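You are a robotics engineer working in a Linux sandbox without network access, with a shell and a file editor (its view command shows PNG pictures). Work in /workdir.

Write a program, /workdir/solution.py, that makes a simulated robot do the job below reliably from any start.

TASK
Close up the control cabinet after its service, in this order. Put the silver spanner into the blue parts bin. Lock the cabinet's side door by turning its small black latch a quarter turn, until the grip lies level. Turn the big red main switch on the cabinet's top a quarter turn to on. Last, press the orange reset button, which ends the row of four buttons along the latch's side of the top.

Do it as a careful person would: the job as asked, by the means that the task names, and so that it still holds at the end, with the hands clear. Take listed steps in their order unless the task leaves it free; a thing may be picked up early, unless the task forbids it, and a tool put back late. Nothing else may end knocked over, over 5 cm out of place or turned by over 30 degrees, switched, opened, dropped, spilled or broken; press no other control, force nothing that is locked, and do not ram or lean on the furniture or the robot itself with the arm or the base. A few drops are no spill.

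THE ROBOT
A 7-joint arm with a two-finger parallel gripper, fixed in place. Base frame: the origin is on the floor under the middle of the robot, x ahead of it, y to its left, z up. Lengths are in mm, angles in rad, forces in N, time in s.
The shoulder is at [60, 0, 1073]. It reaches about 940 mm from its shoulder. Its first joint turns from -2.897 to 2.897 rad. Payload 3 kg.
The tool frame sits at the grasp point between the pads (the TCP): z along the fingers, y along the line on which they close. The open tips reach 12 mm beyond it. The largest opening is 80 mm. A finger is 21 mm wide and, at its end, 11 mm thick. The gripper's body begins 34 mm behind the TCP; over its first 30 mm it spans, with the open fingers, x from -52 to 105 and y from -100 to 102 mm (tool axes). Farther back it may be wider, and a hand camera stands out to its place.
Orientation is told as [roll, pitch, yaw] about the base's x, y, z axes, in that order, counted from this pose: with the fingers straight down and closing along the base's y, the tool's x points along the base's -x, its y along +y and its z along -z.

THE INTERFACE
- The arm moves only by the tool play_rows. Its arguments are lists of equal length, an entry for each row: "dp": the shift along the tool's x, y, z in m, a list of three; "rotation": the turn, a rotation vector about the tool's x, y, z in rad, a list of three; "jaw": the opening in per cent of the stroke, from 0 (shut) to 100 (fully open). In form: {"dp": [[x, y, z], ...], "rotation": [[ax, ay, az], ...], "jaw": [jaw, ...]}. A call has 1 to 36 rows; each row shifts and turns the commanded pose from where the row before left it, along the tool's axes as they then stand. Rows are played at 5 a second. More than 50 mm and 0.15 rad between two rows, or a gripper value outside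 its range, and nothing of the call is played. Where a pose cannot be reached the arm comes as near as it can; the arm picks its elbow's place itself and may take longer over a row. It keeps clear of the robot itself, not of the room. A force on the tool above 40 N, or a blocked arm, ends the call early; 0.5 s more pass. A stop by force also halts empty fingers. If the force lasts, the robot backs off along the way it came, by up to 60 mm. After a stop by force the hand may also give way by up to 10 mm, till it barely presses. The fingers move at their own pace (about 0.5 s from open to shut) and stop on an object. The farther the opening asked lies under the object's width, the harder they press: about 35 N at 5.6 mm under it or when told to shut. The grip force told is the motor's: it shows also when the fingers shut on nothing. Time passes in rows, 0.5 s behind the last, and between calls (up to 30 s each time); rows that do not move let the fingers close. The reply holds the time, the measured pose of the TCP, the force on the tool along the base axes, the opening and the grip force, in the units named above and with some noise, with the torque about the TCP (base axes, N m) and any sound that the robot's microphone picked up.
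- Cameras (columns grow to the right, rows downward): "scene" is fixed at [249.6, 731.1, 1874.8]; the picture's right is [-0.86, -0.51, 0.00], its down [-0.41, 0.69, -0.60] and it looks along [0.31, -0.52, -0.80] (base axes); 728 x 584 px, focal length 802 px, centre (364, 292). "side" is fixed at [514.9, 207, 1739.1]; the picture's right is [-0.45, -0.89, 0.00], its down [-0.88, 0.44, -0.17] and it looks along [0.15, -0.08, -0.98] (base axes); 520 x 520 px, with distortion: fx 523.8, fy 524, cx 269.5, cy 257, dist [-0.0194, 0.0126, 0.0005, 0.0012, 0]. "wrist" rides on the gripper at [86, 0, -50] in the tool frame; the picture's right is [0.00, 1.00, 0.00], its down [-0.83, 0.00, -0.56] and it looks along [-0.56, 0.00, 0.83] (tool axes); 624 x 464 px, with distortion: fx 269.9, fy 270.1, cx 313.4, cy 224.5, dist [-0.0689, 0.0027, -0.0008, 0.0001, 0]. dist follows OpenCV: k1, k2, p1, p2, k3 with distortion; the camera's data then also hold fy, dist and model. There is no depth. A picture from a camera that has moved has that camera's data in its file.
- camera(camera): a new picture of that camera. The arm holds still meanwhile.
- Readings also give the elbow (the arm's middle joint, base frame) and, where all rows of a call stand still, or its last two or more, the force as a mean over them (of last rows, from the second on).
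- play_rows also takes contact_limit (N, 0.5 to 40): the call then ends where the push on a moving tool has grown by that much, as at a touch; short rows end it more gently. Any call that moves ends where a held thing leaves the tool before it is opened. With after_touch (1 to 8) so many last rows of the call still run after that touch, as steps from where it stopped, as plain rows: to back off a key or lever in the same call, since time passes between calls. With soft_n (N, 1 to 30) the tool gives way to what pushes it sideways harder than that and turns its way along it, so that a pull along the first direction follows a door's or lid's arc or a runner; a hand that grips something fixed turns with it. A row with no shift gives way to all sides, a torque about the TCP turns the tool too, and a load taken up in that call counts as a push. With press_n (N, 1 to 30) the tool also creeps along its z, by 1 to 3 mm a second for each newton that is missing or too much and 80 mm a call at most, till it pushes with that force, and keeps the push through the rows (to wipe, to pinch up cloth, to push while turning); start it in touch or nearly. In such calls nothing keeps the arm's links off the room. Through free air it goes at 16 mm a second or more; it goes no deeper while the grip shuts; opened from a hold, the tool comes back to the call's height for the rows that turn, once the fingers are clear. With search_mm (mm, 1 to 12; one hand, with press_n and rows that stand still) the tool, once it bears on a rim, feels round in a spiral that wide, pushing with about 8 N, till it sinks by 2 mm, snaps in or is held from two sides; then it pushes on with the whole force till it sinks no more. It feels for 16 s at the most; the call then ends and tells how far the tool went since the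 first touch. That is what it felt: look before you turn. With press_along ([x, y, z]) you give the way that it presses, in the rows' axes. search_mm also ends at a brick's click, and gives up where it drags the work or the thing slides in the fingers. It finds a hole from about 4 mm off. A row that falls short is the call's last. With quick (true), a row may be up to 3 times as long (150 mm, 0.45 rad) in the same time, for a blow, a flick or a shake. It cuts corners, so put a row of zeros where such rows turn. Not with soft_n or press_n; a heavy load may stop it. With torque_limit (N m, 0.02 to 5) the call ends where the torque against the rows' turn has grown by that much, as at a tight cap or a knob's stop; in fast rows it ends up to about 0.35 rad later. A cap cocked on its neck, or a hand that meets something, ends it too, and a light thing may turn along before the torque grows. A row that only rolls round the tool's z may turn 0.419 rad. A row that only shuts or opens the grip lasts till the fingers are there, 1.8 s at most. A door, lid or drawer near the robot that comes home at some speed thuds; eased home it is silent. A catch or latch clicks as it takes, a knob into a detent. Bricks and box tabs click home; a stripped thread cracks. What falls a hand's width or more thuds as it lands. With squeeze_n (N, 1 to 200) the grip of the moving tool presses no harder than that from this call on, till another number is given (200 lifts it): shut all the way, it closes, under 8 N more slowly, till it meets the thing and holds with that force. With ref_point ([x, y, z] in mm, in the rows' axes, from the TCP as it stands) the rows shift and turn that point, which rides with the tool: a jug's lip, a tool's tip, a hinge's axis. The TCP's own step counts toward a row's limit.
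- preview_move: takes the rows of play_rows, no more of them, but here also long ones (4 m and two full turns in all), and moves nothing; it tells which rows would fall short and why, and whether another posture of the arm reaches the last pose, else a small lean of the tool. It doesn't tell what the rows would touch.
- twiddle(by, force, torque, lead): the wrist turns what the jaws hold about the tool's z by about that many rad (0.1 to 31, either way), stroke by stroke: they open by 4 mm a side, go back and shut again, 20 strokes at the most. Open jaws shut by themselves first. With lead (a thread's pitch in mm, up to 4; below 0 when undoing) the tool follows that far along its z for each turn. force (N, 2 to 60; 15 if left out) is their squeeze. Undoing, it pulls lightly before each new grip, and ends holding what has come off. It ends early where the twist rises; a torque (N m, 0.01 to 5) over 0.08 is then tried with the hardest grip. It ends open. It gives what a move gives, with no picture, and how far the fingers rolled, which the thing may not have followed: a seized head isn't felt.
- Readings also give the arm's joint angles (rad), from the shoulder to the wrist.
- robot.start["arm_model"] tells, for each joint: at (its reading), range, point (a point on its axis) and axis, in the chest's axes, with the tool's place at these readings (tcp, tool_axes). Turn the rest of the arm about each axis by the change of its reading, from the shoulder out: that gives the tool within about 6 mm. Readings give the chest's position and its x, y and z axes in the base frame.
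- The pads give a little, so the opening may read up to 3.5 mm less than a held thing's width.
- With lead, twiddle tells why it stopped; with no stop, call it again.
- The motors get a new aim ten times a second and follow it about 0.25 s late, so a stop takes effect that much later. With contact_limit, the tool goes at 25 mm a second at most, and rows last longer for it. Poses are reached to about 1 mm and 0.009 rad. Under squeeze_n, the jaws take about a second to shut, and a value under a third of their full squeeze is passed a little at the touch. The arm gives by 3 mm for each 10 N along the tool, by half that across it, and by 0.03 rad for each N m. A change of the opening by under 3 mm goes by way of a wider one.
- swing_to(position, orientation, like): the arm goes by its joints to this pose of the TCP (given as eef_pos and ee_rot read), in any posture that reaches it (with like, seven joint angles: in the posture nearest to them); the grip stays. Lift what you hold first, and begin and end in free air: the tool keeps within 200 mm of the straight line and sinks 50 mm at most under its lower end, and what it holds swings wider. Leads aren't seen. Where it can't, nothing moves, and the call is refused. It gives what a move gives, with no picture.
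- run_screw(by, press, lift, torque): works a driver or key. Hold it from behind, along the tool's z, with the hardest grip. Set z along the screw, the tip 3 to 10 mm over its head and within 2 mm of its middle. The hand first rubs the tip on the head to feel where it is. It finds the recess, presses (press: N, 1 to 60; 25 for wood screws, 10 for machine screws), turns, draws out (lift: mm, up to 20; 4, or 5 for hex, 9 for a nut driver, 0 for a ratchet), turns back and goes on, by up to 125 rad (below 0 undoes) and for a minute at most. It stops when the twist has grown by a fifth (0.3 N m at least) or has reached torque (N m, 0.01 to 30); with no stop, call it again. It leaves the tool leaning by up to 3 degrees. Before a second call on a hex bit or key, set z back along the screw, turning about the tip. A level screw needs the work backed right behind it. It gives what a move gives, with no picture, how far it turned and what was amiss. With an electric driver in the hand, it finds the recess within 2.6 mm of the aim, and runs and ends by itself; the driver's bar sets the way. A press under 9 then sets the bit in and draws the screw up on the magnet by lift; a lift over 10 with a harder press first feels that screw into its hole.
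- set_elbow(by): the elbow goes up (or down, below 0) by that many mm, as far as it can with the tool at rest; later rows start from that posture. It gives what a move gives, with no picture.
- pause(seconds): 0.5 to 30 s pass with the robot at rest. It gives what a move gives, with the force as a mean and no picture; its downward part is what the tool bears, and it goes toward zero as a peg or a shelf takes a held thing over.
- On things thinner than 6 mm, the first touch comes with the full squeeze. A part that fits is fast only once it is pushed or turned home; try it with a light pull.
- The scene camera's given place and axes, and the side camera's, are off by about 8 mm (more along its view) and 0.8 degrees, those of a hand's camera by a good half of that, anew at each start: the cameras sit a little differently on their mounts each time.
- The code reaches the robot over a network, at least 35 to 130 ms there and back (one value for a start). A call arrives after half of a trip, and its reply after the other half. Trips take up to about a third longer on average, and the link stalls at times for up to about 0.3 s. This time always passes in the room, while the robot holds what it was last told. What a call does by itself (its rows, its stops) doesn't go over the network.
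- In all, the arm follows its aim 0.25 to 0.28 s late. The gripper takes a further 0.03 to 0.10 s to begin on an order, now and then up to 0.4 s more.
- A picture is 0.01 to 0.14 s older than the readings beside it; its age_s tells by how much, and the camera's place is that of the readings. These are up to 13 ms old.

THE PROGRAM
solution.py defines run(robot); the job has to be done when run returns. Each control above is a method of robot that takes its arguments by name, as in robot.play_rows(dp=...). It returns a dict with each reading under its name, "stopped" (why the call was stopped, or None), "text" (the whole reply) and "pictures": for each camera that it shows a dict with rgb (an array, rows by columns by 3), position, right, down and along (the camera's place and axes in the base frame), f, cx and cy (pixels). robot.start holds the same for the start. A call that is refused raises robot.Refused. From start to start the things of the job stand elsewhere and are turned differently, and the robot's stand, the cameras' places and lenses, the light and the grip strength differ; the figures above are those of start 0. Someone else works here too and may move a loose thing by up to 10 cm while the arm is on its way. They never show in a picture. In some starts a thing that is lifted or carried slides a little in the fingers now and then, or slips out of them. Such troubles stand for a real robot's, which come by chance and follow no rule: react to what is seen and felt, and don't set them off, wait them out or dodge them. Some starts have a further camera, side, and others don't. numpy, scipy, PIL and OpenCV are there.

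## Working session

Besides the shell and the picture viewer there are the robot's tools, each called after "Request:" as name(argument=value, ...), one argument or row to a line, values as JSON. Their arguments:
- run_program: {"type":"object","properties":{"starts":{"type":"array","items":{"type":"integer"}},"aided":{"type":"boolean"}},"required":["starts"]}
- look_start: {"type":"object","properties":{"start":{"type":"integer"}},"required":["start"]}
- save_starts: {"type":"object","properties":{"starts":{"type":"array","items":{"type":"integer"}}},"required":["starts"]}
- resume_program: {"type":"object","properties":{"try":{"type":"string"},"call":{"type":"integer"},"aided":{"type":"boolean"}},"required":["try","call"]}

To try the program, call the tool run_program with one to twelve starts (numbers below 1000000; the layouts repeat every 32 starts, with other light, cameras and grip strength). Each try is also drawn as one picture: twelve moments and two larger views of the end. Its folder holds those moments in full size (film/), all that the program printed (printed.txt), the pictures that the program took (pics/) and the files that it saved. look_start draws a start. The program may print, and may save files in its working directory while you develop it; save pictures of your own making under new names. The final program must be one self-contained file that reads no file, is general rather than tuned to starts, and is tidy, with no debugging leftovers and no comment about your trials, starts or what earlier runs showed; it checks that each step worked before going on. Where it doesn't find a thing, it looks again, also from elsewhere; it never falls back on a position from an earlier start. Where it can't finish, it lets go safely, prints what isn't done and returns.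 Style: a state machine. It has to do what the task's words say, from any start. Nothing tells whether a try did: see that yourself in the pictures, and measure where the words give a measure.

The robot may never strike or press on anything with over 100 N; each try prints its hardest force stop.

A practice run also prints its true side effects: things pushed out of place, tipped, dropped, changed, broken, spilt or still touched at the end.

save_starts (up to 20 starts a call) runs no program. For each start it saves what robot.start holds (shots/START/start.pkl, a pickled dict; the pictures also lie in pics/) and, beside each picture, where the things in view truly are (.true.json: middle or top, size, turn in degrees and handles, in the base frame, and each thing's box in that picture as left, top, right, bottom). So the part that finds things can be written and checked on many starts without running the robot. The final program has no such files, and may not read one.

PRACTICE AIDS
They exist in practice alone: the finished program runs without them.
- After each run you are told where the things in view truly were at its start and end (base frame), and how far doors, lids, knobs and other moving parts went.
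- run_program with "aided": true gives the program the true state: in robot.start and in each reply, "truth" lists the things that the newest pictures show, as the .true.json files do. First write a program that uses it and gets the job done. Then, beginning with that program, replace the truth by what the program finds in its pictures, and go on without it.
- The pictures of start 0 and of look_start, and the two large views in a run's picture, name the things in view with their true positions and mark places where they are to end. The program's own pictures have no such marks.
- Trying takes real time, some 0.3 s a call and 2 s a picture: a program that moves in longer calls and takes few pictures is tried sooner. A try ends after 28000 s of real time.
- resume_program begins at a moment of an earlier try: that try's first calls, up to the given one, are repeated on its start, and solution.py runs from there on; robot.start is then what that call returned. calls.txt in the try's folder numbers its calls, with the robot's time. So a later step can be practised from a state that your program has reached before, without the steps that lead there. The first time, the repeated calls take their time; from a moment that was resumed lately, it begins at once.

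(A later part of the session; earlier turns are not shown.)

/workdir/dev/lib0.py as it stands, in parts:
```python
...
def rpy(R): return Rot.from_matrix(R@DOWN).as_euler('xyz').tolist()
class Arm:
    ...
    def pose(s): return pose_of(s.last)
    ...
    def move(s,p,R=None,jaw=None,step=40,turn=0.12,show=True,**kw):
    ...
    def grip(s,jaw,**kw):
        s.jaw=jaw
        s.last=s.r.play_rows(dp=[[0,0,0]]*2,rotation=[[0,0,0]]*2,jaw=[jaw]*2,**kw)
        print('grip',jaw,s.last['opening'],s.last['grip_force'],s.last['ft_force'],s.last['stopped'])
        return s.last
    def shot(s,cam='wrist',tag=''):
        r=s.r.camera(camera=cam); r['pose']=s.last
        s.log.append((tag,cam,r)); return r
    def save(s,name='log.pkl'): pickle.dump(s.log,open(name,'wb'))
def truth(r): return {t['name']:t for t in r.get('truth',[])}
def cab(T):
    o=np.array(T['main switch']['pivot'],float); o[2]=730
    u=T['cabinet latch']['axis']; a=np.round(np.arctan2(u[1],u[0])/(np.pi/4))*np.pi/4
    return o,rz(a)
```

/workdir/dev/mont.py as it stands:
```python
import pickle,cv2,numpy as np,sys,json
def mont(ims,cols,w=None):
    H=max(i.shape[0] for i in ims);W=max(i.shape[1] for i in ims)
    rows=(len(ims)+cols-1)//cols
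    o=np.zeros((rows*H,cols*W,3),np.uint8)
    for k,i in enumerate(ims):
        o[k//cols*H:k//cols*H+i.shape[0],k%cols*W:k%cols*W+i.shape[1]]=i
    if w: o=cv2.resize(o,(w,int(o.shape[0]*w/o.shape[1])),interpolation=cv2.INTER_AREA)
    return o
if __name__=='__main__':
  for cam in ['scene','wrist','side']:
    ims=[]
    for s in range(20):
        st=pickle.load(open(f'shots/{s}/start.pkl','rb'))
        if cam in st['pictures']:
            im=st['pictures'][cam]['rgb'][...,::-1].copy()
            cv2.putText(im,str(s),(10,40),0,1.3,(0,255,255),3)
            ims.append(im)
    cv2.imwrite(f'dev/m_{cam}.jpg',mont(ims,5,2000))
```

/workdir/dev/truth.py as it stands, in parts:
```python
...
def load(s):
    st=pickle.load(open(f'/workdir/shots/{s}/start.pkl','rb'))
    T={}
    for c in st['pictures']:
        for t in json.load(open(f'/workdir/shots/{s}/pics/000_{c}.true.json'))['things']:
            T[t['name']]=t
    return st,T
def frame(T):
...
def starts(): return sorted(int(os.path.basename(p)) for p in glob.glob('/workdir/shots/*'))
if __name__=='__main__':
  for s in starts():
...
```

```bash
cd /workdir; ls runs/004_start9 runs/004_start9/*/; cat runs/004_start9/calls.txt | cut -c1-150 | head -8; python3 - <<'E'
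import pickle,cv2,sys
sys.path.insert(0,'dev')
from mont import mont
L=pickle.load(open('runs/004_start9/log.pkl','rb'))
print(L[0][2].keys(), L[0][2]['text'])
ims=[r['pictures'][c]['rgb'][...,::-1] for t,c,r in L if c=='wrist']
cv2.imwrite('dev/v.jpg',mont(ims[:6],3))
ims=[r['pictures'][c]['rgb'][...,::-1] for t,c,r in L if c=='scene']
cv2.imwrite('dev/v2.jpg',mont(ims[:4],2))
E
```

```text
runs/004_start9:
calls.txt
film
film.png
log.pkl
pics
printed.txt
solution.py

runs/004_start9/film/:
00_0s.png
01_2s.png
02_2s.png
03_6s.png
04_12s.png
05_12s.png
06_12s.png
07_20s.png
08_20s.png
09_21s.png
10_21s.png
11_22s.png

runs/004_start9/pics/:
000_scene.json
000_scene.png
000_side.json
000_side.png
000_wrist.json
000_wrist.png
002_wrist.json
002_wrist.png
003_scene.json
003_scene.png
004_side.json
004_side.png
006_wrist.json
006_wrist.png
008_wrist.json
008_wrist.png
009_scene.json
009_scene.png
010_side.json
010_side.png
012_wrist.json
012_wrist.png
015_wrist.json
015_wrist.png
016_scene.json
016_scene.png
018_wrist.json
018_wrist.png
022_wrist.json
022_wrist.png
023_scene.json
023_scene.png
025_wrist.json
025_wrist.png
026_scene.json
026_scene.png
027_side.json
027_side.png
029_wrist.json
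029_wrist.png
1 1.6 s play_rows
2 1.8 s camera
3 1.9 s camera
4 2.0 s camera
5 4.1 s play_rows
6 4.2 s camera
7 6.2 s play_rows
8 6.3 s camera
dict_keys(['stopped', 'text', 'taken', 'truth', 'pictures', 'pose']) taken
```

View /workdir/dev/v.jpg

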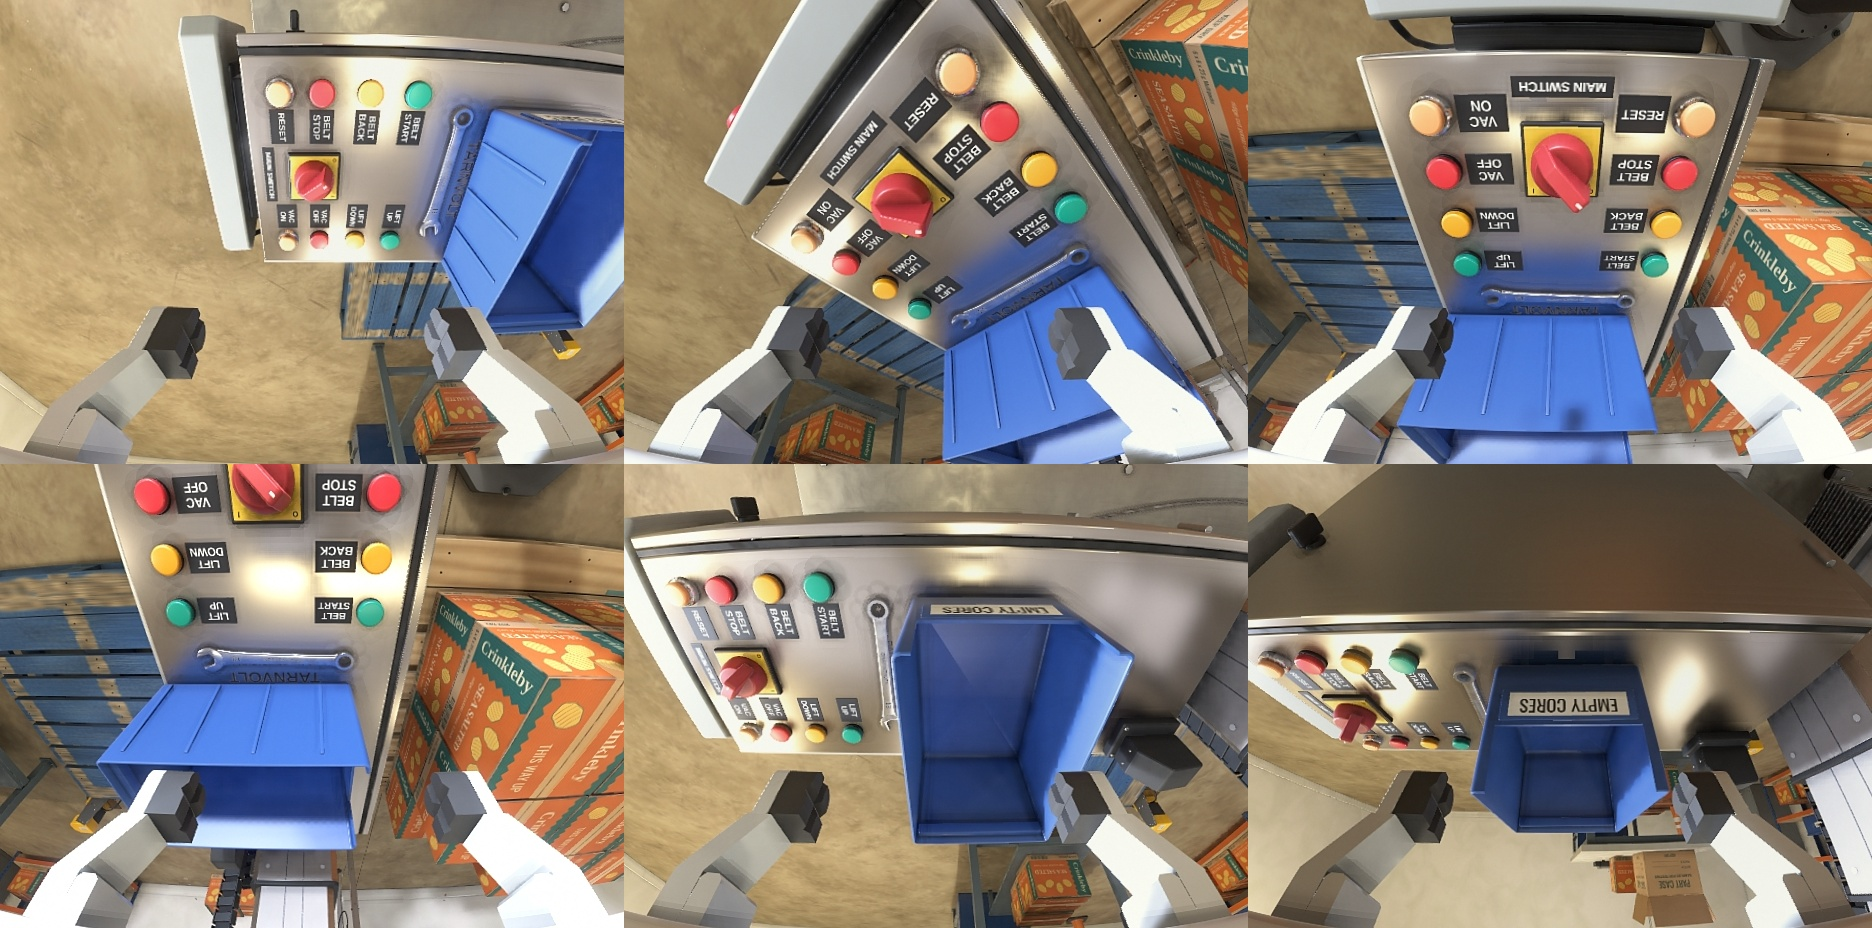

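View /workdir/dev/v2.jpg

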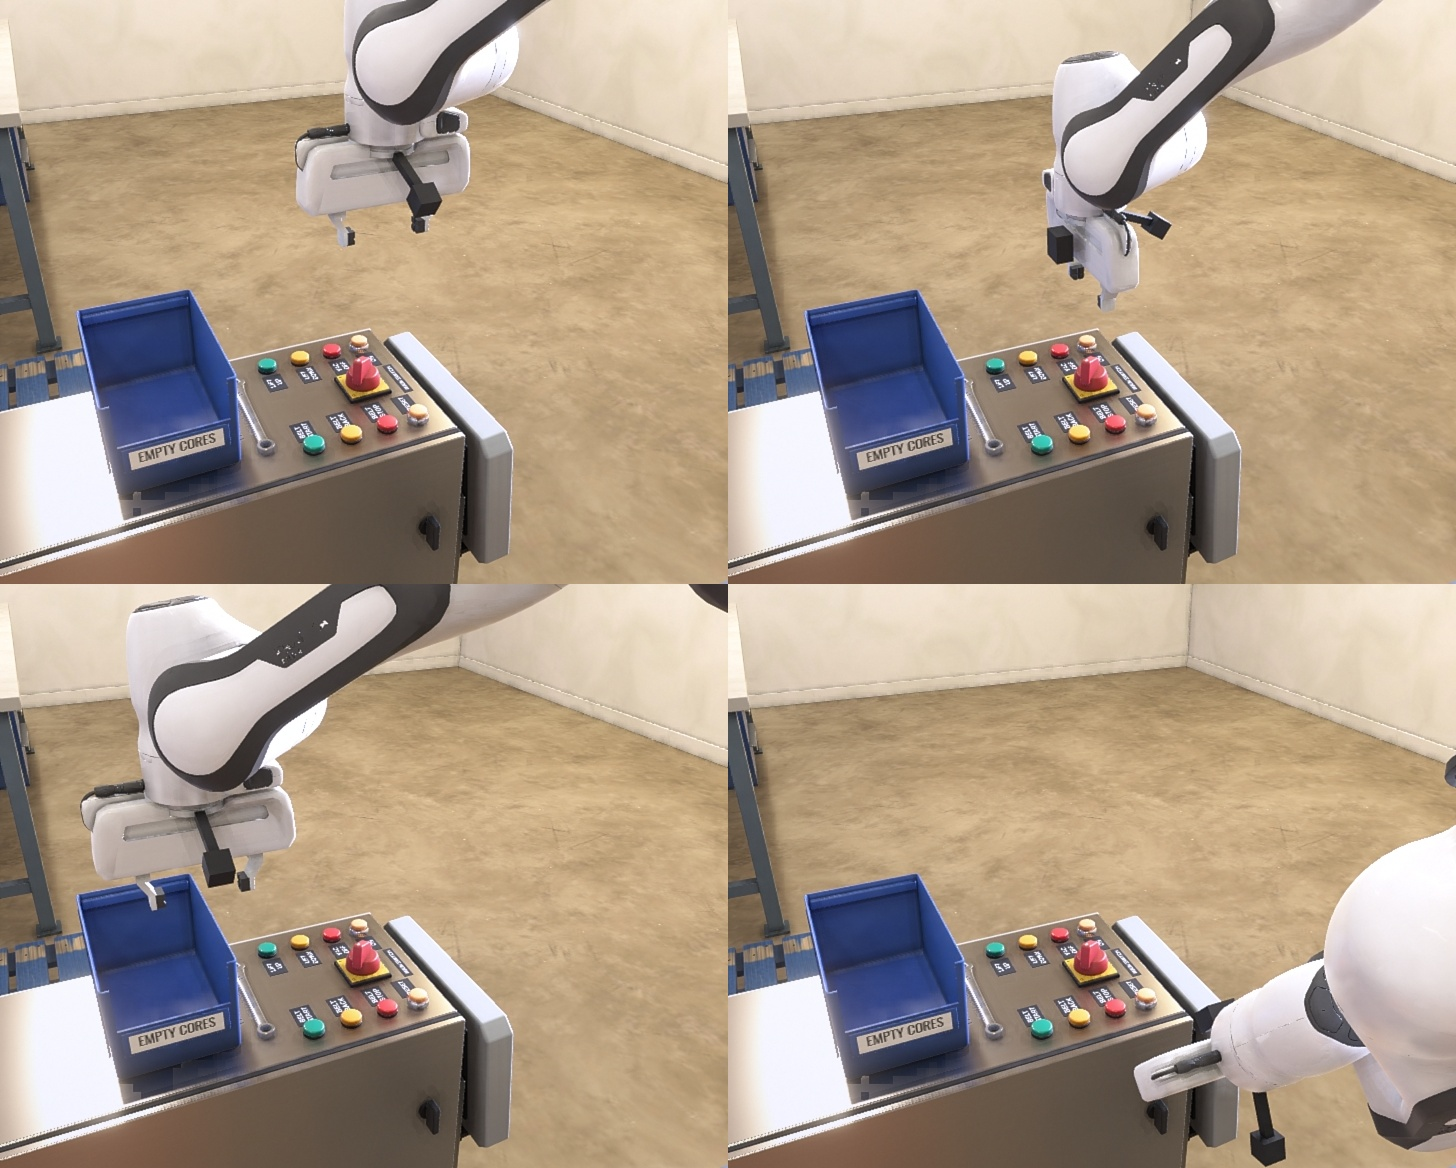

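```bash
cd /workdir; cat > dev/vis0.py <<'E'
import numpy as np, cv2
from scipy.spatial.transform import Rotation as Rot
from scipy.optimize import least_squares
def rot(v): return Rot.from_rotvec(v).as_matrix()
def rz(a): return rot([0,0,a])
class View:
    def __init__(s,pic):
        s.rgb=np.ascontiguousarray(pic['rgb'])
        s.eye0=np.array(pic['position'],float)
        u,_,vt=np.linalg.svd(np.column_stack([pic['right'],pic['down'],pic['along']]))
        s.axes0=u@vt
        s.K=np.array([[pic['f'],0,pic['cx']],[0,pic.get('fy',pic['f']),pic['cy']],[0,0,1.]])
        s.dist=np.array(pic.get('dist',np.zeros(5)),float)
        s.correct(np.zeros(6))
    def correct(s,d):
        s.eye=s.eye0+s.axes0@d[:3]; s.axes=s.axes0@rot(d[3:])
    def project(s,P):
        c=(np.asarray(P,float)-s.eye)@s.axes
        z=np.maximum(c[...,2],1e-6); x=np.clip(c[...,0]/z,-1.8,1.8); y=np.clip(c[...,1]/z,-1.5,1.5)
        k1,k2,p1,p2,k3=s.dist; r2=np.minimum(x*x+y*y,3.5); g=1+r2*(k1+r2*(k2+r2*k3))
        xd=x*g+2*p1*x*y+p2*(r2+2*x*x); yd=y*g+p1*(r2+2*y*y)+2*p2*x*y
        return np.stack([s.K[0,0]*xd+s.K[0,2],s.K[1,1]*yd+s.K[1,2]],-1)
    def rays(s,px):
        n=cv2.undistortPointsIter(np.asarray(px,float).reshape(-1,1,2),s.K,s.dist,None,None,(3,30,1e-9))[:,0]
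        return np.column_stack([n,np.ones(len(n))])@s.axes.T
    def on_plane(s,px,z):
        d=s.rays(px); return s.eye+d*((z-s.eye[2])/d[:,2])[:,None]
    def sample(s,P,img=None):
        m=s.project(P).astype(np.float32)
        return cv2.remap(s.rgb if img is None else img,m[...,0],m[...,1],cv2.INTER_CUBIC)
def blobs(rgb):
    hsv=cv2.cvtColor(cv2.GaussianBlur(rgb,(0,0),0.7),cv2.COLOR_RGB2HSV_FULL).astype(float)
    h,s,v=hsv[...,0]*360/256,hsv[...,1]/255,hsv[...,2]/255
    masks={'green':(h>135)&(h<190)&(s>0.3)&(v>0.2),
           'yellow':(h>30)&(h<64)&(s>0.55)&(v>0.45),
           'red':((h>335)|(h<8))&(s>0.42)&(v>0.3)}
    out={}
    for k,m in masks.items():
        n,lab,st,c=cv2.connectedComponentsWithStats(m.astype(np.uint8))
        ok=[i for i in range(1,n) if st[i,4]>=12 and st[i,4]>0.45*st[i,2]*st[i,3] and st[i,4]<12000]
        out[k]=(c[ok].reshape(-1,2),st[ok,4])
    return out,masks
E
cat > dev/ba0.py <<'E'
import sys,pickle; sys.path.insert(0,'/workdir/dev')
from vis0 import *
BT=[('red',-95,8),('red',95,8),('yellow',-95,58),('yellow',95,58),('green',-95,108),('green',95,108)]
def calib(views,o,C,zb=9.5,verbose=True):
    obs=[]
    for v in views:
        b,_=blobs(v.rgb)
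        for k,u,w in BT:
            P=o+C@[u,w,zb]; px=v.project(P)
            if not len(b[k][0]): continue
            d=np.linalg.norm(b[k][0]-px,axis=1); i=d.argmin()
            if d[i]<12 and 15<px[0]<v.rgb.shape[1]-15 and 15<px[1]<v.rgb.shape[0]-15: obs.append((v,np.array([u,w,zb]),b[k][0][i]))
    def f(x):
        for v in views: v.correct(x[:6]*[1,1,1,1e-3,1e-3,1e-3])
        Cc=C@rz(x[9]*1e-3)
        r=[v.project(o+x[6:9]+Cc@P)-px for v,P,px in obs]
        return np.concatenate(r+[x[:3]/4*.3,x[3:6]/8*.3,x[6:]/30*.3])
    s=least_squares(f,np.zeros(10),loss='soft_l1',f_scale=0.5); r=f(s.x)
    if verbose: print(len(obs),'x',s.x.round(2),'rms',np.sqrt(np.mean(r[:-10]**2)).round(2))
    return s.x
if __name__=='__main__':
    L=pickle.load(open('runs/004_start9/log.pkl','rb'))
    V=[View(r['pictures'][c]) for t,c,r in L if c=='wrist'][:6]
    o=np.array([617,264,730.]);C=np.eye(3)
    calib(V[:3],o,C); x=calib(V,o,C)
    from mont import mont
    g=np.stack(np.meshgrid(np.arange(-190,170,.6),np.arange(260,-100,-.6)),-1)
    ims=[]
    for v in V[:4]:
        P=np.concatenate([g,np.zeros(g.shape[:2]+(1,))+3],-1)+o+x[6:9]
        im=v.sample(P)[...,::-1].copy()
        for a in range(-150,200,50):
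            cv2.line(im,(int((a+190)/.6),0),(int((a+190)/.6),12),(0,0,255),1);cv2.putText(im,str(a),(int((a+190)/.6),24),0,.4,(0,0,255))
        for a in range(-50,300,50):
            cv2.line(im,(0,int((260-a)/.6)),(12,int((260-a)/.6)),(0,0,255),1);cv2.putText(im,str(a),(14,int((260-a)/.6)),0,.4,(0,0,255))
        ims.append(im)
    cv2.imwrite('dev/v.jpg',mont(ims,2))
E
python3 dev/ba0.py
```

```text
17 x [ -1.4    5.04   2.94 -13.07   5.95  -0.65   0.05   0.44   2.97  -0.32] rms 1.18
34 x [ 0.25  5.29  4.6  -6.75  0.51 -2.87 -0.34  0.96  0.08 -1.44] rms 1.26
```

View /workdir/dev/v.jpg

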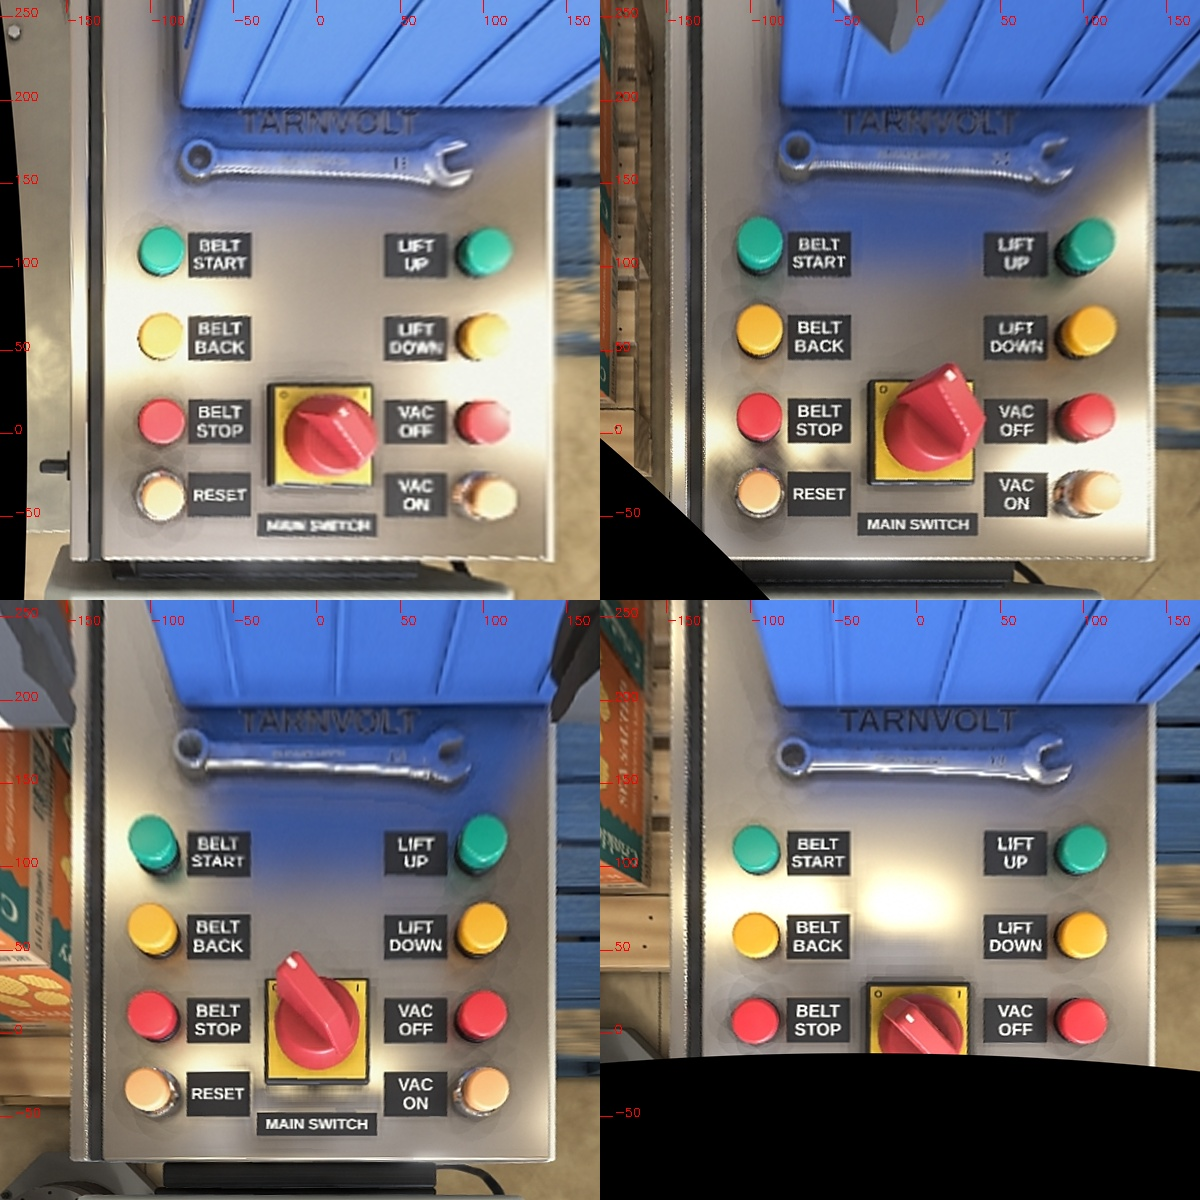

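```bash
cd /workdir; cat > dev/kin0.py <<'E'
import numpy as np
from scipy.spatial.transform import Rotation as Rot
class Kin:
    def __init__(s,start):
        m=start['arm_model']; ch=np.array(start['chest position'])
        s.at=np.array(m['at']); s.lim=np.array(m['range'])
        s.pt=np.array(m['point'])+ch; s.ax=np.array(m['axis']); s.ax/=np.linalg.norm(s.ax,axis=1)[:,None]
        s.tcp=np.array(m['tcp'])+ch; s.R=np.array(m['tool_axes']).T
        s.K=[np.cross(np.eye(3),a) for a in s.ax]
    def fk(s,q):
        n=len(q); R=np.tile(np.eye(3),(n,1,1)); t=np.zeros((n,3)); P=[];A=[]
        for i in range(7):
            P.append(R@s.pt[i]+t); A.append(R@s.ax[i])
            a=(q[:,i]-s.at[i])[:,None,None]
            R=R@(np.eye(3)+np.sin(a)*s.K[i]+(1-np.cos(a))*(s.K[i]@s.K[i]))
            t=P[-1]-R@s.pt[i]
        return R@s.tcp+t,R@s.R,np.stack(P,1),np.stack(A,1)
    def ik(s,p,R,q,margin=0.1,iters=60):
        q=np.array(q,float); lo,hi=s.lim[:,0]+margin,s.lim[:,1]-margin
        for it in range(iters):
            x,Q,P,A=s.fk(q)
            e=np.concatenate([(p-x)/300,Rot.from_matrix(R@Q.transpose(0,2,1)).as_rotvec()],1)
            J=np.concatenate([np.cross(A,x[:,None]-P)/300,A],2)
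            g=(J@e[...,None])[...,0]
            J=J*~(((q<=lo)&(g<0))|((q>=hi)&(g>0)))[...,None]
            d=(J@np.linalg.solve(J.transpose(0,2,1)@J+np.eye(6)*(1e-4+0.05*(e*e).sum(1))[:,None,None],e[...,None]))[...,0]
            q=np.clip(q+d,lo,hi)
        return q,np.linalg.norm(e,axis=1)*300
E
cat > dev/k1.py <<'E'
import sys; sys.path.insert(0,'/workdir/dev')
from kin0 import *; from truth import *; from vis0 import rot,rz
np.set_printoptions(suppress=True,linewidth=200,precision=2)
DOWN=np.diag([-1.,1,-1])
seen=set()
for s in range(32):
    st,T=load(s); o,a,_=frame(T); C=rz(a); o=np.append(o,730)
    key=tuple((o/10).round())
    if key in seen: continue
    seen.add(key)
    K=Kin(st); rng=np.random.default_rng(0)
    print(s,'yaw',round(np.degrees(a)),'shoulder',((np.array([60,0,1073])-o)@C).round())
    for name,roll in (('camdown',0),('camup',np.pi)):
        R=C@rot([0,-np.pi/2,0])@DOWN@rz(roll); p=o+C@[-165,-26,-130]
        q=rng.uniform(K.lim[:,0],K.lim[:,1],(600,7)); q[:,1]=abs(q[:,1])*.6
        q,e=K.ik(p,R,q,0.05); q=q[(e<1)]; q=q[q[:,6]+np.pi/2<K.lim[6,1]-.05]
        if not len(q): print('   ',name,'none'); continue
        x,Q,P,A=K.fk(q)
        mar=np.minimum(q-K.lim[:,0],K.lim[:,1]-q)[:,:6].min(1)
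        for fam,sel in (('q5+',q[:,4]>1.2),('q5-',q[:,4]<-1.2),('q5 0',abs(q[:,4])<=1.2)):
            sel=sel&(q[:,3]>.47)&(q[:,1]>0)
            if sel.any():
                i=np.flatnonzero(sel)[(np.minimum(mar,.5)+P[:,3,2]/2000)[sel].argmax()]
                print('   ',name,fam,q[i],'m %.2f'%mar[i],'elbow',((P[i,3]-o)@C).round(),'wrist',((P[i,4]-o)@C).round())
E
python3 dev/k1.py
```

```text
0 yaw -45 shoulder [-375. -421.  343.]
    camdown q5- [ 0.8   1.31 -0.02  1.86 -1.56  1.55 -3.11] m 0.42 elbow [-378.  -95.  344.] wrist [-372.  -23.  -42.]
    camdown q5 0 [ 1.25  1.4  -0.39  1.88 -1.19  1.17 -3.17] m 0.33 elbow [-492. -117.  321.] wrist [-372.  -29.  -42.]
    camup q5- [ 0.78  1.31  0.    1.86 -1.58  1.57  0.03] m 0.42 elbow [-373.  -95.  344.] wrist [-372.  -23.  -42.]
    camup q5 0 [ 1.29  1.41 -0.41  1.88 -1.16  1.14 -0.04] m 0.31 elbow [-501. -121.  317.] wrist [-372.  -30.  -42.]
1 yaw 0 shoulder [-607. -214.  343.]
    camdown q5- [ 0.7   1.3   0.01  2.1  -2.42  1.77 -2.98] m 0.43 elbow [-358.   -3.  349.] wrist [-372.  -12.  -43.]
    camup q5+ [-0.4   1.61  0.49  2.13  2.74  1.94 -0.68] m 0.12 elbow [-304. -300.  257.] wrist [-372.  -81.  -62.]
    camup q5- [ 0.73  1.3  -0.01  2.1  -2.4   1.75  0.18] m 0.43 elbow [-364.    4.  349.] wrist [-372.  -10.  -43.]
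2 yaw -45 shoulder [-474. -322.  343.]
    camdown q5- [ 0.45  1.3   0.01  2.05 -1.89  1.65 -2.95] m 0.43 elbow [-368.  -13.  349.] wrist [-372.   -9.  -44.]
    camdown q5 0 [ 1.37  1.59 -0.59  2.06 -1.2   0.83 -2.97] m 0.14 elbow [-610.  -34.  268.] wrist [-372.  -11.  -43.]
    camup q5- [ 0.44  1.3   0.02  2.05 -1.9   1.66  0.19] m 0.43 elbow [-365.  -14.  349.] wrist [-372.  -10.  -44.]
    camup q5 0 [ 1.38  1.6  -0.6   2.06 -1.19  0.82  0.17] m 0.13 elbow [-612.  -36.  266.] wrist [-372.  -11.  -43.]
3 yaw 45 shoulder [-624. -257.  343.]
    camdown q5- [ 1.51  1.29  0.02  2.01 -2.4   1.7  -3.05] m 0.43 elbow [-382.  -38.  350.] wrist [-372.  -18.  -42.]
    camup q5+ [ 0.44  1.66  0.56  2.05  2.79  1.91 -0.72] m 0.07 elbow [-318. -318.  247.] wrist [-372.  -84.  -64.]
    camup q5- [ 1.54  1.3   0.    2.   -2.38  1.69  0.11] m 0.43 elbow [-387.  -33.  350.] wrist [-372.  -17.  -42.]
4 yaw 0 shoulder [-357. -464.  343.]
    camdown q5- [ 1.57  1.34  0.03  1.74 -1.57  1.6  -3.2 ] m 0.39 elbow [-359. -138.  336.] wrist [-372.  -32.  -42.]
    camdown q5 0 [ 1.99  1.4  -0.35  1.76 -1.19  1.25 -3.26] m 0.33 elbow [-464. -156.  320.] wrist [-372.  -36.  -43.]
    camup q5- [ 1.63  1.34 -0.02  1.74 -1.52  1.55 -0.06] m 0.39 elbow [-374. -138.  336.] wrist [-372.  -32.  -42.]
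    camup q5 0 [ 2.04  1.42 -0.39  1.76 -1.14  1.21 -0.13] m 0.31 elbow [-476. -161.  315.] wrist [-372.  -38.  -43.]
5 yaw 0 shoulder [-307. -514.  343.]
    camdown q5- [ 1.75  1.39 -0.04  1.57 -1.4   1.56 -3.33] m 0.34 elbow [-361. -193.  319.] wrist [-372.  -42.  -43.]
    camdown q5 0 [ 1.96  1.42 -0.26  1.58 -1.18  1.39 -3.37] m 0.31 elbow [-411. -206.  312.] wrist [-372.  -46.  -44.]
    camup q5- [ 1.71  1.39 -0.01  1.57 -1.43  1.59 -0.18] m 0.34 elbow [-353. -191.  319.] wrist [-372.  -42.  -44.]
    camup q5 0 [ 1.98  1.42 -0.28  1.59 -1.16  1.37 -0.23] m 0.30 elbow [-416. -208.  311.] wrist [-372.  -46.  -44.]
8 yaw 0 shoulder [-607. -314.  343.]
    camdown q5- [ 0.87  1.3   0.02  1.93 -2.26  1.64 -3.09] m 0.43 elbow [-398.  -63.  347.] wrist [-372.  -21.  -42.]
    camup q5- [ 0.9   1.3  -0.    1.92 -2.24  1.62  0.07] m 0.43 elbow [-403.  -59.  347.] wrist [-372.  -20.  -42.]
9 yaw 0 shoulder [-557. -264.  343.]
    camdown q5- [ 0.91  1.3   0.02  2.09 -2.21  1.73 -2.96] m 0.43 elbow [-358.   -5.  349.] wrist [-372.  -10.  -43.]
    camup q5+ [-0.27  1.68  0.52  2.15  2.81  2.09 -0.71] m 0.05 elbow [-250. -305.  238.] wrist [-372.  -84.  -63.]
    camup q5- [ 0.94  1.3   0.    2.09 -2.19  1.72  0.19] m 0.43 elbow [-364.   -1.  349.] wrist [-372.   -9.  -44.]
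10 yaw -45 shoulder [-525. -272.  343.]
    camdown q5- [ 0.26  1.3   0.    2.11 -2.08  1.71 -2.91] m 0.43 elbow [-360.   11.  348.] wrist [-372.   -6.  -44.]
    camup q5- [ 0.25  1.3   0.01  2.11 -2.09  1.71  0.23] m 0.43 elbow [-359.   10.  348.] wrist [-372.   -6.  -44.]
12 yaw 0 shoulder [-457. -364.  343.]
    camdown q5- [ 1.32  1.3   0.01  1.97 -1.82  1.61 -3.02] m 0.43 elbow [-377.  -48.  349.] wrist [-372.  -15.  -43.]
    camdown q5 0 [ 2.2   1.59 -0.62  1.99 -1.09  0.83 -3.1 ] m 0.14 elbow [-604.  -82.  269.] wrist [-372.  -22.  -42.]
    camup q5- [ 1.32  1.3   0.01  1.97 -1.82  1.61  0.12] m 0.43 elbow [-377.  -48.  349.] wrist [-372.  -15.  -43.]
    camup q5 0 [ 2.11  1.53 -0.56  1.98 -1.19  0.92  0.08] m 0.20 elbow [-582.  -68.  286.] wrist [-372.  -19.  -42.]
14 yaw -45 shoulder [-374. -472.  343.]
    camdown q5- [ 0.78  1.34  0.    1.72 -1.58  1.57 -3.22] m 0.39 elbow [-372. -145.  334.] wrist [-372.  -33.  -42.]
    camdown q5 0 [ 1.22  1.43 -0.39  1.74 -1.18  1.2  -3.28] m 0.30 elbow [-480. -164.  313.] wrist [-372.  -38.  -43.]
    camup q5- [ 0.78  1.34 -0.    1.72 -1.57  1.57 -0.08] m 0.39 elbow [-373. -145.  334.] wrist [-372.  -33.  -42.]
    camup q5 0 [ 1.2   1.42 -0.39  1.74 -1.19  1.21 -0.13] m 0.31 elbow [-477. -163.  314.] wrist [-372.  -38.  -43.]
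15 yaw 0 shoulder [-507. -314.  343.]
    camdown q5- [ 1.11  1.3   0.03  2.05 -2.01  1.68 -2.97] m 0.43 elbow [-364.  -21.  349.] wrist [-372.  -11.  -43.]
    camdown q5 0 [ 2.16  1.67 -0.66  2.04 -1.19  0.73 -2.95] m 0.05 elbow [-637.  -31.  246.] wrist [-372.   -9.  -44.]
    camup q5- [ 1.12  1.3   0.02  2.04 -2.    1.67  0.17] m 0.43 elbow [-367.  -19.  349.] wrist [-372.  -11.  -43.]
    camup q5 0 [ 2.17  1.68 -0.66  2.04 -1.19  0.73  0.19] m 0.05 elbow [-638.  -31.  245.] wrist [-372.   -9.  -44.]
17 yaw -90 shoulder [-567. -254.  343.]
    camdown q5- [-0.68  1.3   0.01  2.09 -2.24  1.73 -2.95] m 0.43 elbow [-361.   -0.  349.] wrist [-372.   -9.  -44.]
    camup q5+ [-1.87  1.67  0.51  2.15  2.79  2.06 -0.71] m 0.06 elbow [-261. -305.  241.] wrist [-372.  -83.  -63.]
    camup q5- [-0.71  1.3   0.02  2.09 -2.25  1.75  0.18] m 0.43 elbow [-356.   -4.  349.] wrist [-372.  -10.  -43.]
19 yaw -45 shoulder [-424. -372.  343.]
    camdown q5- [ 0.61  1.3   0.02  1.97 -1.74  1.61 -3.02] m 0.43 elbow [-369.  -50.  349.] wrist [-372.  -15.  -43.]
    camdown q5 0 [ 1.31  1.47 -0.49  1.98 -1.2   1.01 -3.07] m 0.26 elbow [-551.  -73.  303.] wrist [-372.  -20.  -42.]
    camup q5- [ 0.6   1.3   0.03  1.97 -1.75  1.62  0.12] m 0.43 elbow [-366.  -51.  349.] wrist [-372.  -16.  -43.]
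    camup q5 0 [ 1.34  1.48 -0.51  1.99 -1.17  0.98  0.06] m 0.25 elbow [-558.  -77.  299.] wrist [-372.  -21.  -42.]
25 yaw -45 shoulder [-325. -422.  343.]
    camdown q5- [ 0.92  1.31 -0.01  1.85 -1.44  1.56 -3.12] m 0.41 elbow [-367.  -98.  344.] wrist [-372.  -24.  -42.]
    camdown q5 0 [ 1.3   1.37 -0.32  1.87 -1.13  1.25 -3.2 ] m 0.36 elbow [-461. -126.  329.] wrist [-372.  -31.  -42.]
    camup q5- [ 0.91  1.31 -0.    1.85 -1.45  1.57  0.02] m 0.41 elbow [-364.  -98.  344.] wrist [-372.  -24.  -42.]
    camup q5 0 [ 1.22  1.35 -0.26  1.86 -1.19  1.31 -0.03] m 0.38 elbow [-443. -118.  334.] wrist [-372.  -29.  -42.]
27 yaw 45 shoulder [-675. -307.  343.]
    camdown q5- [ 1.49  1.32  0.03  1.82 -2.43  1.59 -3.17] m 0.41 elbow [-428.  -93.  341.] wrist [-372.  -28.  -42.]
    camup q5- [ 1.49  1.32  0.03  1.82 -2.43  1.59 -0.03] m 0.41 elbow [-428.  -92.  341.] wrist [-372.  -28.  -42.]
28 yaw -45 shoulder [-725. -172.  343.]
    camdown q5- [-0.06  1.35 -0.23  1.88 -2.49  1.49 -2.91] m 0.38 elbow [-468.   30.  335.] wrist [-372.   -6.  -44.]
    camup q5+ [-1.29  1.58  0.56  1.9   2.72  1.62 -0.65] m 0.15 elbow [-427. -285.  270.] wrist [-372.  -79.  -60.]
    camup q5- [-0.08  1.34 -0.22  1.88 -2.5   1.5   0.22] m 0.36 elbow [-465.   26.  336.] wrist [-372.   -7.  -44.]
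31 yaw 0 shoulder [-707. -214.  343.]
    camdown q5- [ 0.75  1.33 -0.17  1.88 -2.44  1.51 -2.98] m 0.40 elbow [-459.   -2.  340.] wrist [-372.  -12.  -43.]
    camup q5+ [-0.44  1.62  0.59  1.91  2.76  1.68 -0.69] m 0.11 elbow [-404. -305.  260.] wrist [-372.  -82.  -62.]
    camup q5- [ 0.74  1.33 -0.17  1.88 -2.45  1.51  0.16] m 0.40 elbow [-458.   -3.  340.] wrist [-372.  -12.  -43.]
```

```bash
cd /workdir; cat >> dev/lib0.py <<'E'
def swing(A,K,p,R,seed):
    q,e=K.ik(np.array(p,float),R,[seed],0.1)
    A.last=A.r.swing_to(position=list(map(float,p)),orientation=rpy(R),like=q[0].tolist())
    x,Q=A.pose()
    print('swing',np.round(p,1),'ik',q[0].round(2),e.round(1),'err',(x-p).round(1),round(Rot.from_matrix(Q.T@R).magnitude(),4),A.last['stopped'],A.last['joint angles'],A.last['time_s'])
def extra(r):
    skip=('time_s','eef_pos','ee_rot','ft_','opening','grip_force','joint','elbow','chest')
    t=[l for l in r['text'].split('\n') if not l.startswith(skip)]
    if t: print('   TEXT',t)
E
cat > dev/e2.py <<'E'
def run(robot):
    A=Arm(robot); K=Kin(robot.start)
    T=truth(robot.start); o,C=cab(T)
    W=lambda p:o+C@np.array(p,float)
    D=lambda yaw,pitch=0:C@rz(np.radians(yaw))@rot([0,np.radians(pitch),0])@DOWN
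    c=robot.start['pictures']['scene']; P=c['position']+c['along']*450+c['right']*40; P[2]-=60; print(P)
    az=np.degrees(np.arctan2(c['along'][1],c['along'][0]))
    A.move(P,D(az+90,0)); A.shot('scene','h1')
    A.move(P,D(az,0)); A.shot('scene','h2')
    A.move(P,D(az+180,0)); A.shot('scene','h3')
    A.move(P,D(az+90,0))
    A.move(W([-260,-26,250]),D(0,0))
    R=D(0,-90)@rz(np.pi)
    swing(A,K,W([-260,-26,100]),R,[0.9,0.8,0,2.1,-2.2,1.2,0.2])
    A.move(W([-260,-26,-130]),R); A.shot(tag='l1');A.shot('scene','l1');A.shot('side','l1')
    A.move(W([-210,-26,-130]),R); A.shot(tag='l2')
    A.move(W([-210,-26,-130]),R@rz(np.pi/2)); A.shot(tag='l3')
    A.move(W([-210,-26,-130]),R@rz(-np.pi/2)); A.shot(tag='l4')
    A.move(W([-210,-26,-130]),R,jaw=45)
    A.move(W([-168,-26,-130]),R,contact_limit=8); A.move(W([-168,-26,-130]),R,contact_limit=8); A.shot(tag='l5')
    A.grip(0); A.shot(tag='l6')
    p=A.pose()[0]
    for a in range(10,101,10):
        r=A.move(p,R@rz(np.radians(a)),torque_limit=1.5); extra(r)
        if r['stopped']: break
    print(truth(A.shot(tag='l7')).get('cabinet latch'))
    A.grip(45); A.move(W([-230,-26,-130])); print(truth(A.shot(tag='l8')).get('cabinet latch'))
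    A.move(W([-260,-26,100]),R)
    R=D(135)@rz(np.pi)
    swing(A,K,W([0,0,150]),R,[0.4,0.3,0,2.1,0,0.7,1])
    A.move(W([0,0,80]),R,jaw=60); A.shot(tag='s1')
    A.move(W([0,0,40]),R,contact_limit=8);A.move(W([0,0,40]),R,contact_limit=8); A.shot(tag='s2')
    A.grip(0); p=A.pose()[0]
    R=R@rz(-np.pi)@rz(np.pi)
    for a in range(10,101,10):
        r=A.move(p,R@rz(np.radians(a)),torque_limit=2); extra(r)
        if r['stopped']: break
    print(truth(A.shot(tag='s3')).get('main switch'))
    A.grip(60); A.move(W([0,0,100])); print(truth(A.shot(tag='s4')).get('main switch'))
    A.move(W([-95,-36,60]),D(0),jaw=0); A.shot(tag='r1')
    for z in (35,32,30,29,28,27,26,25,24,23,22,21,20):
        r=A.move(W([-95,-36,z]),D(0),contact_limit=15); extra(r)
        if r['stopped'] or r['ft_force'][2]>15: break
    A.move(W([-95,-36,100]),D(0)); A.shot(tag='r2'); A.shot('scene','r2')
    A.save()
E
cat dev/lib0.py dev/kin0.py dev/e2.py > solution.py
```

```text
(no output)
```

Request:
run_program(
  starts=[9],
  aided=true,
)

```text
start 9: the program ran to its end; ended at 84 s after 77 calls; force stops 0; side effects: none; picture: runs/005_start9/film.png
truly, at the start (base frame, mm): spanner middle [620.0, 426.0, 734.0], turned 0.0 degrees; parts bin middle [647.0, 532.0, 792.0], turned -89.0 degrees; cabinet latch middle [466.0, 238.0, 602.0], turned to 0.0 degrees (shut 0.0, open 90.0); main switch middle [616.0, 265.0, 753.0], turned to 0.0 degrees (shut 0.0, open 90.0); reset button middle [522.0, 228.0, 743.0], slid to -0.0 (shut 0.0, open 4.0); belt stop button middle [522.0, 272.0, 738.0], slid to -0.0 (shut 0.0, open 4.0); belt back button middle [522.0, 322.0, 738.0], slid to -0.0 (shut 0.0, open 4.0); belt start button middle [522.0, 372.0, 738.0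], slid to -0.0 (shut 0.0, open 4.0)
truly, at the end (base frame, mm): spanner middle [620.0, 426.0, 734.0], turned 0.0 degrees; parts bin middle [647.0, 532.0, 792.0], turned -89.0 degrees; cabinet latch middle [466.0, 238.0, 602.0], turned to 0.0 degrees (shut 0.0, open 90.0); main switch middle [618.0, 265.0, 753.0], turned to 90.0 degrees (shut 0.0, open 90.0); reset button middle [522.0, 228.0, 743.0], slid to -0.0 (shut 0.0, open 4.0); belt stop button middle [522.0, 272.0, 738.0], slid to -0.0 (shut 0.0, open 4.0); belt back button middle [522.0, 322.0, 738.0], slid to -0.0 (shut 0.0, open 4.0); belt start button middle [522.0, 372.0, 738.0], slid to -0.0 (shut 0.0, open 4.0); vacuum on button middle [712.0, 228.0, 743.0], slid to -0.0 (shut 0.0, open 4.0); vacuum off button middle [712.0, 272.0, 738.0], slid to -0.0 (shut 0.0, open 4.0); lift down button middle [712.0, 322.0, 738.0], slid to -0.0 (shut 0.0, open 4.0); control pendant middle [611.0, 138.0, 602.0], turned 0.0 degrees; lift up button middle [712.0, 372.0, 738.0], slid to -0.0 (shut 0.0, open 4.0); pendant power button middle [733.0, 116.0, 667.0], slid to -0.0 (shut 0.0, open 3.0); emergency stop middle [733.0, 94.0, 613.0], slid to 0.0 (shut 0.0, open 7.0)
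truly, parts that move: cabinet latch turns from 0 (shut) to 90 (open) degrees: 0 at the start, 0 to 0 on the way, 0 at the end; main switch turns from 0 (shut) to 90 (open) degrees: 0 at the start, 0 to 90 on the way, 90 at the end; reset button slides from 0 (shut) to 4 (open) mm: -0 at the start, -0 to 4 on the way, -0 at the end; belt stop button slides from 0 (shut) to 4 (open) mm: -0 at the start, -0 to -0 on the way, -0 at the end; belt back button slides from 0 (shut) to 4 (open) mm: -0 at the start, -0 to -0 on the way, -0 at the end; belt start button slides from 0 (shut) to 4 (open) mm: -0 at the start, -0 to -0 on the way, -0 at the end; vacuum on button slides from 0 (shut) to 4 (open) mm: -0 at the start, -0 to -0 on the way, -0 at the end; vacuum off button slides from 0 (shut) to 4 (open) mm: -0 at the start, -0 to -0 on the way, -0 at the end
47.8 q [1.569, 1.452, -1.421, 1.868, 1.491, 1.395, 2.075] t 67.6
{'name': 'main switch', 'centre': [618.0, 265.0, 753.0], 'handles': [[617.0, 264.0, 771.0]], 'moves': 'turns', 'axis': [0.0, 0.0, -1.0], 'pivot': [617.0, 264.0, 739.0], 'now': 90.0, 'shut_open': [0.0, 90.0]}
move [522. 228. 790.] err [1.  0.6 0.9] 0.0094 stop None F [0.7, 0.5, 0.3] T [0.0, -0.03, -0.03] open 0.0 q [1.791, 1.403, -1.335, 2.197, 1.567, 1.285, -0.394] t 72.4
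move [522. 228. 765.] err [ 0.6  0.6 -0.6] 0.0062 stop None F [0.6, -0.4, -0.9] T [0.0, 0.02, 0.02] open 0.0 q [1.775, 1.433, -1.285, 2.178, 1.616, 1.26, -0.386] t 74.2
move [522. 228. 762.] err [-0.1 -0.8  1.1] 0.0054 stop None F [0.1, 0.0, -0.7] T [-0.03, 0.0, 0.0] open 0.0 q [1.773, 1.429, -1.281, 2.185, 1.627, 1.253, -0.401] t 75.0
move [522. 228. 760.] err [-0.3 -0.2 -0.1] 0.002 stop None F [0.6, -0.8, 0.1] T [-0.03, 0.01, -0.01] open 0.0 q [1.772, 1.431, -1.274, 2.18, 1.628, 1.25, -0.398] t 75.8
move [522. 228. 759.] err [-0.4  0.1  1. ] 0.0085 stop None F [-0.1, 0.4, -0.4] T [-0.02, 0.01, -0.01] open 0.0 q [1.777, 1.436, -1.274, 2.18, 1.621, 1.244, -0.389] t 76.6
move [522. 228. 758.] err [0.  0.4 1. ] 0.001 stop None F [0.0, 0.7, 1.2] T [0.02, 0.0, 0.01] open 0.0 q [1.77, 1.431, -1.272, 2.178, 1.628, 1.248, -0.396] t 77.6
move [522. 228. 757.] err [ 0.  -0.3 -0.1] 0.003 stop None F [1.5, 2.3, 3.0] T [0.03, 0.0, 0.03] open 0.0 q [1.768, 1.431, -1.267, 2.178, 1.632, 1.243, -0.4] t 78.4
move [522. 228. 756.] err [-0.1 -0.1  0.1] 0.001 stop None F [0.6, -0.3, 3.4] T [0.02, -0.01, -0.01] open 0.0 q [1.766, 1.433, -1.265, 2.176, 1.632, 1.243, -0.398] t 79.3
   TEXT ['heard: click']
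move [522. 228. 755.] err [-0.1 -0.3  0. ] 0.001 stop None F [0.5, -0.4, 4.1] T [0.0, 0.01, -0.01] open 0.0 q [1.766, 1.433, -1.264, 2.175, 1.634, 1.241, -0.398] t 80.1
move [522. 228. 754.] err [ 0.  -0.2  0.9] 0.0076 stop None F [-2.7, -1.7, 9.4] T [-0.01, 0.05, -0.05] open 0.0 q [1.766, 1.436, -1.264, 2.169, 1.623, 1.243, -0.391] t 80.9
move [522. 228. 753.] err [-0.1 -0.2  1.8] 0.0028 stop None F [-1.2, -1.7, 13.0] T [-0.06, 0.05, 0.06] open 0.0 q [1.766, 1.433, -1.262, 2.175, 1.632, 1.236, -0.396] t 81.7
move [522. 228. 752.] err [-0.1 -0.2  2.8] 0.0054 stop None F [-1.2, -3.4, 19.5] T [0.0, 0.03, -0.01] open 0.0 q [1.768, 1.431, -1.26, 2.176, 1.634, 1.232, -0.396] t 82.5
move [522. 228. 830.] err [-1.7  0.  -5.4] 0.0064 stop None F [-0.1, -0.5, -0.1] T [0.02, 0.0, -0.02] open 0.0 q [1.819, 1.37, -1.405, 2.225, 1.513, 1.325, -0.384] t 83.7
```

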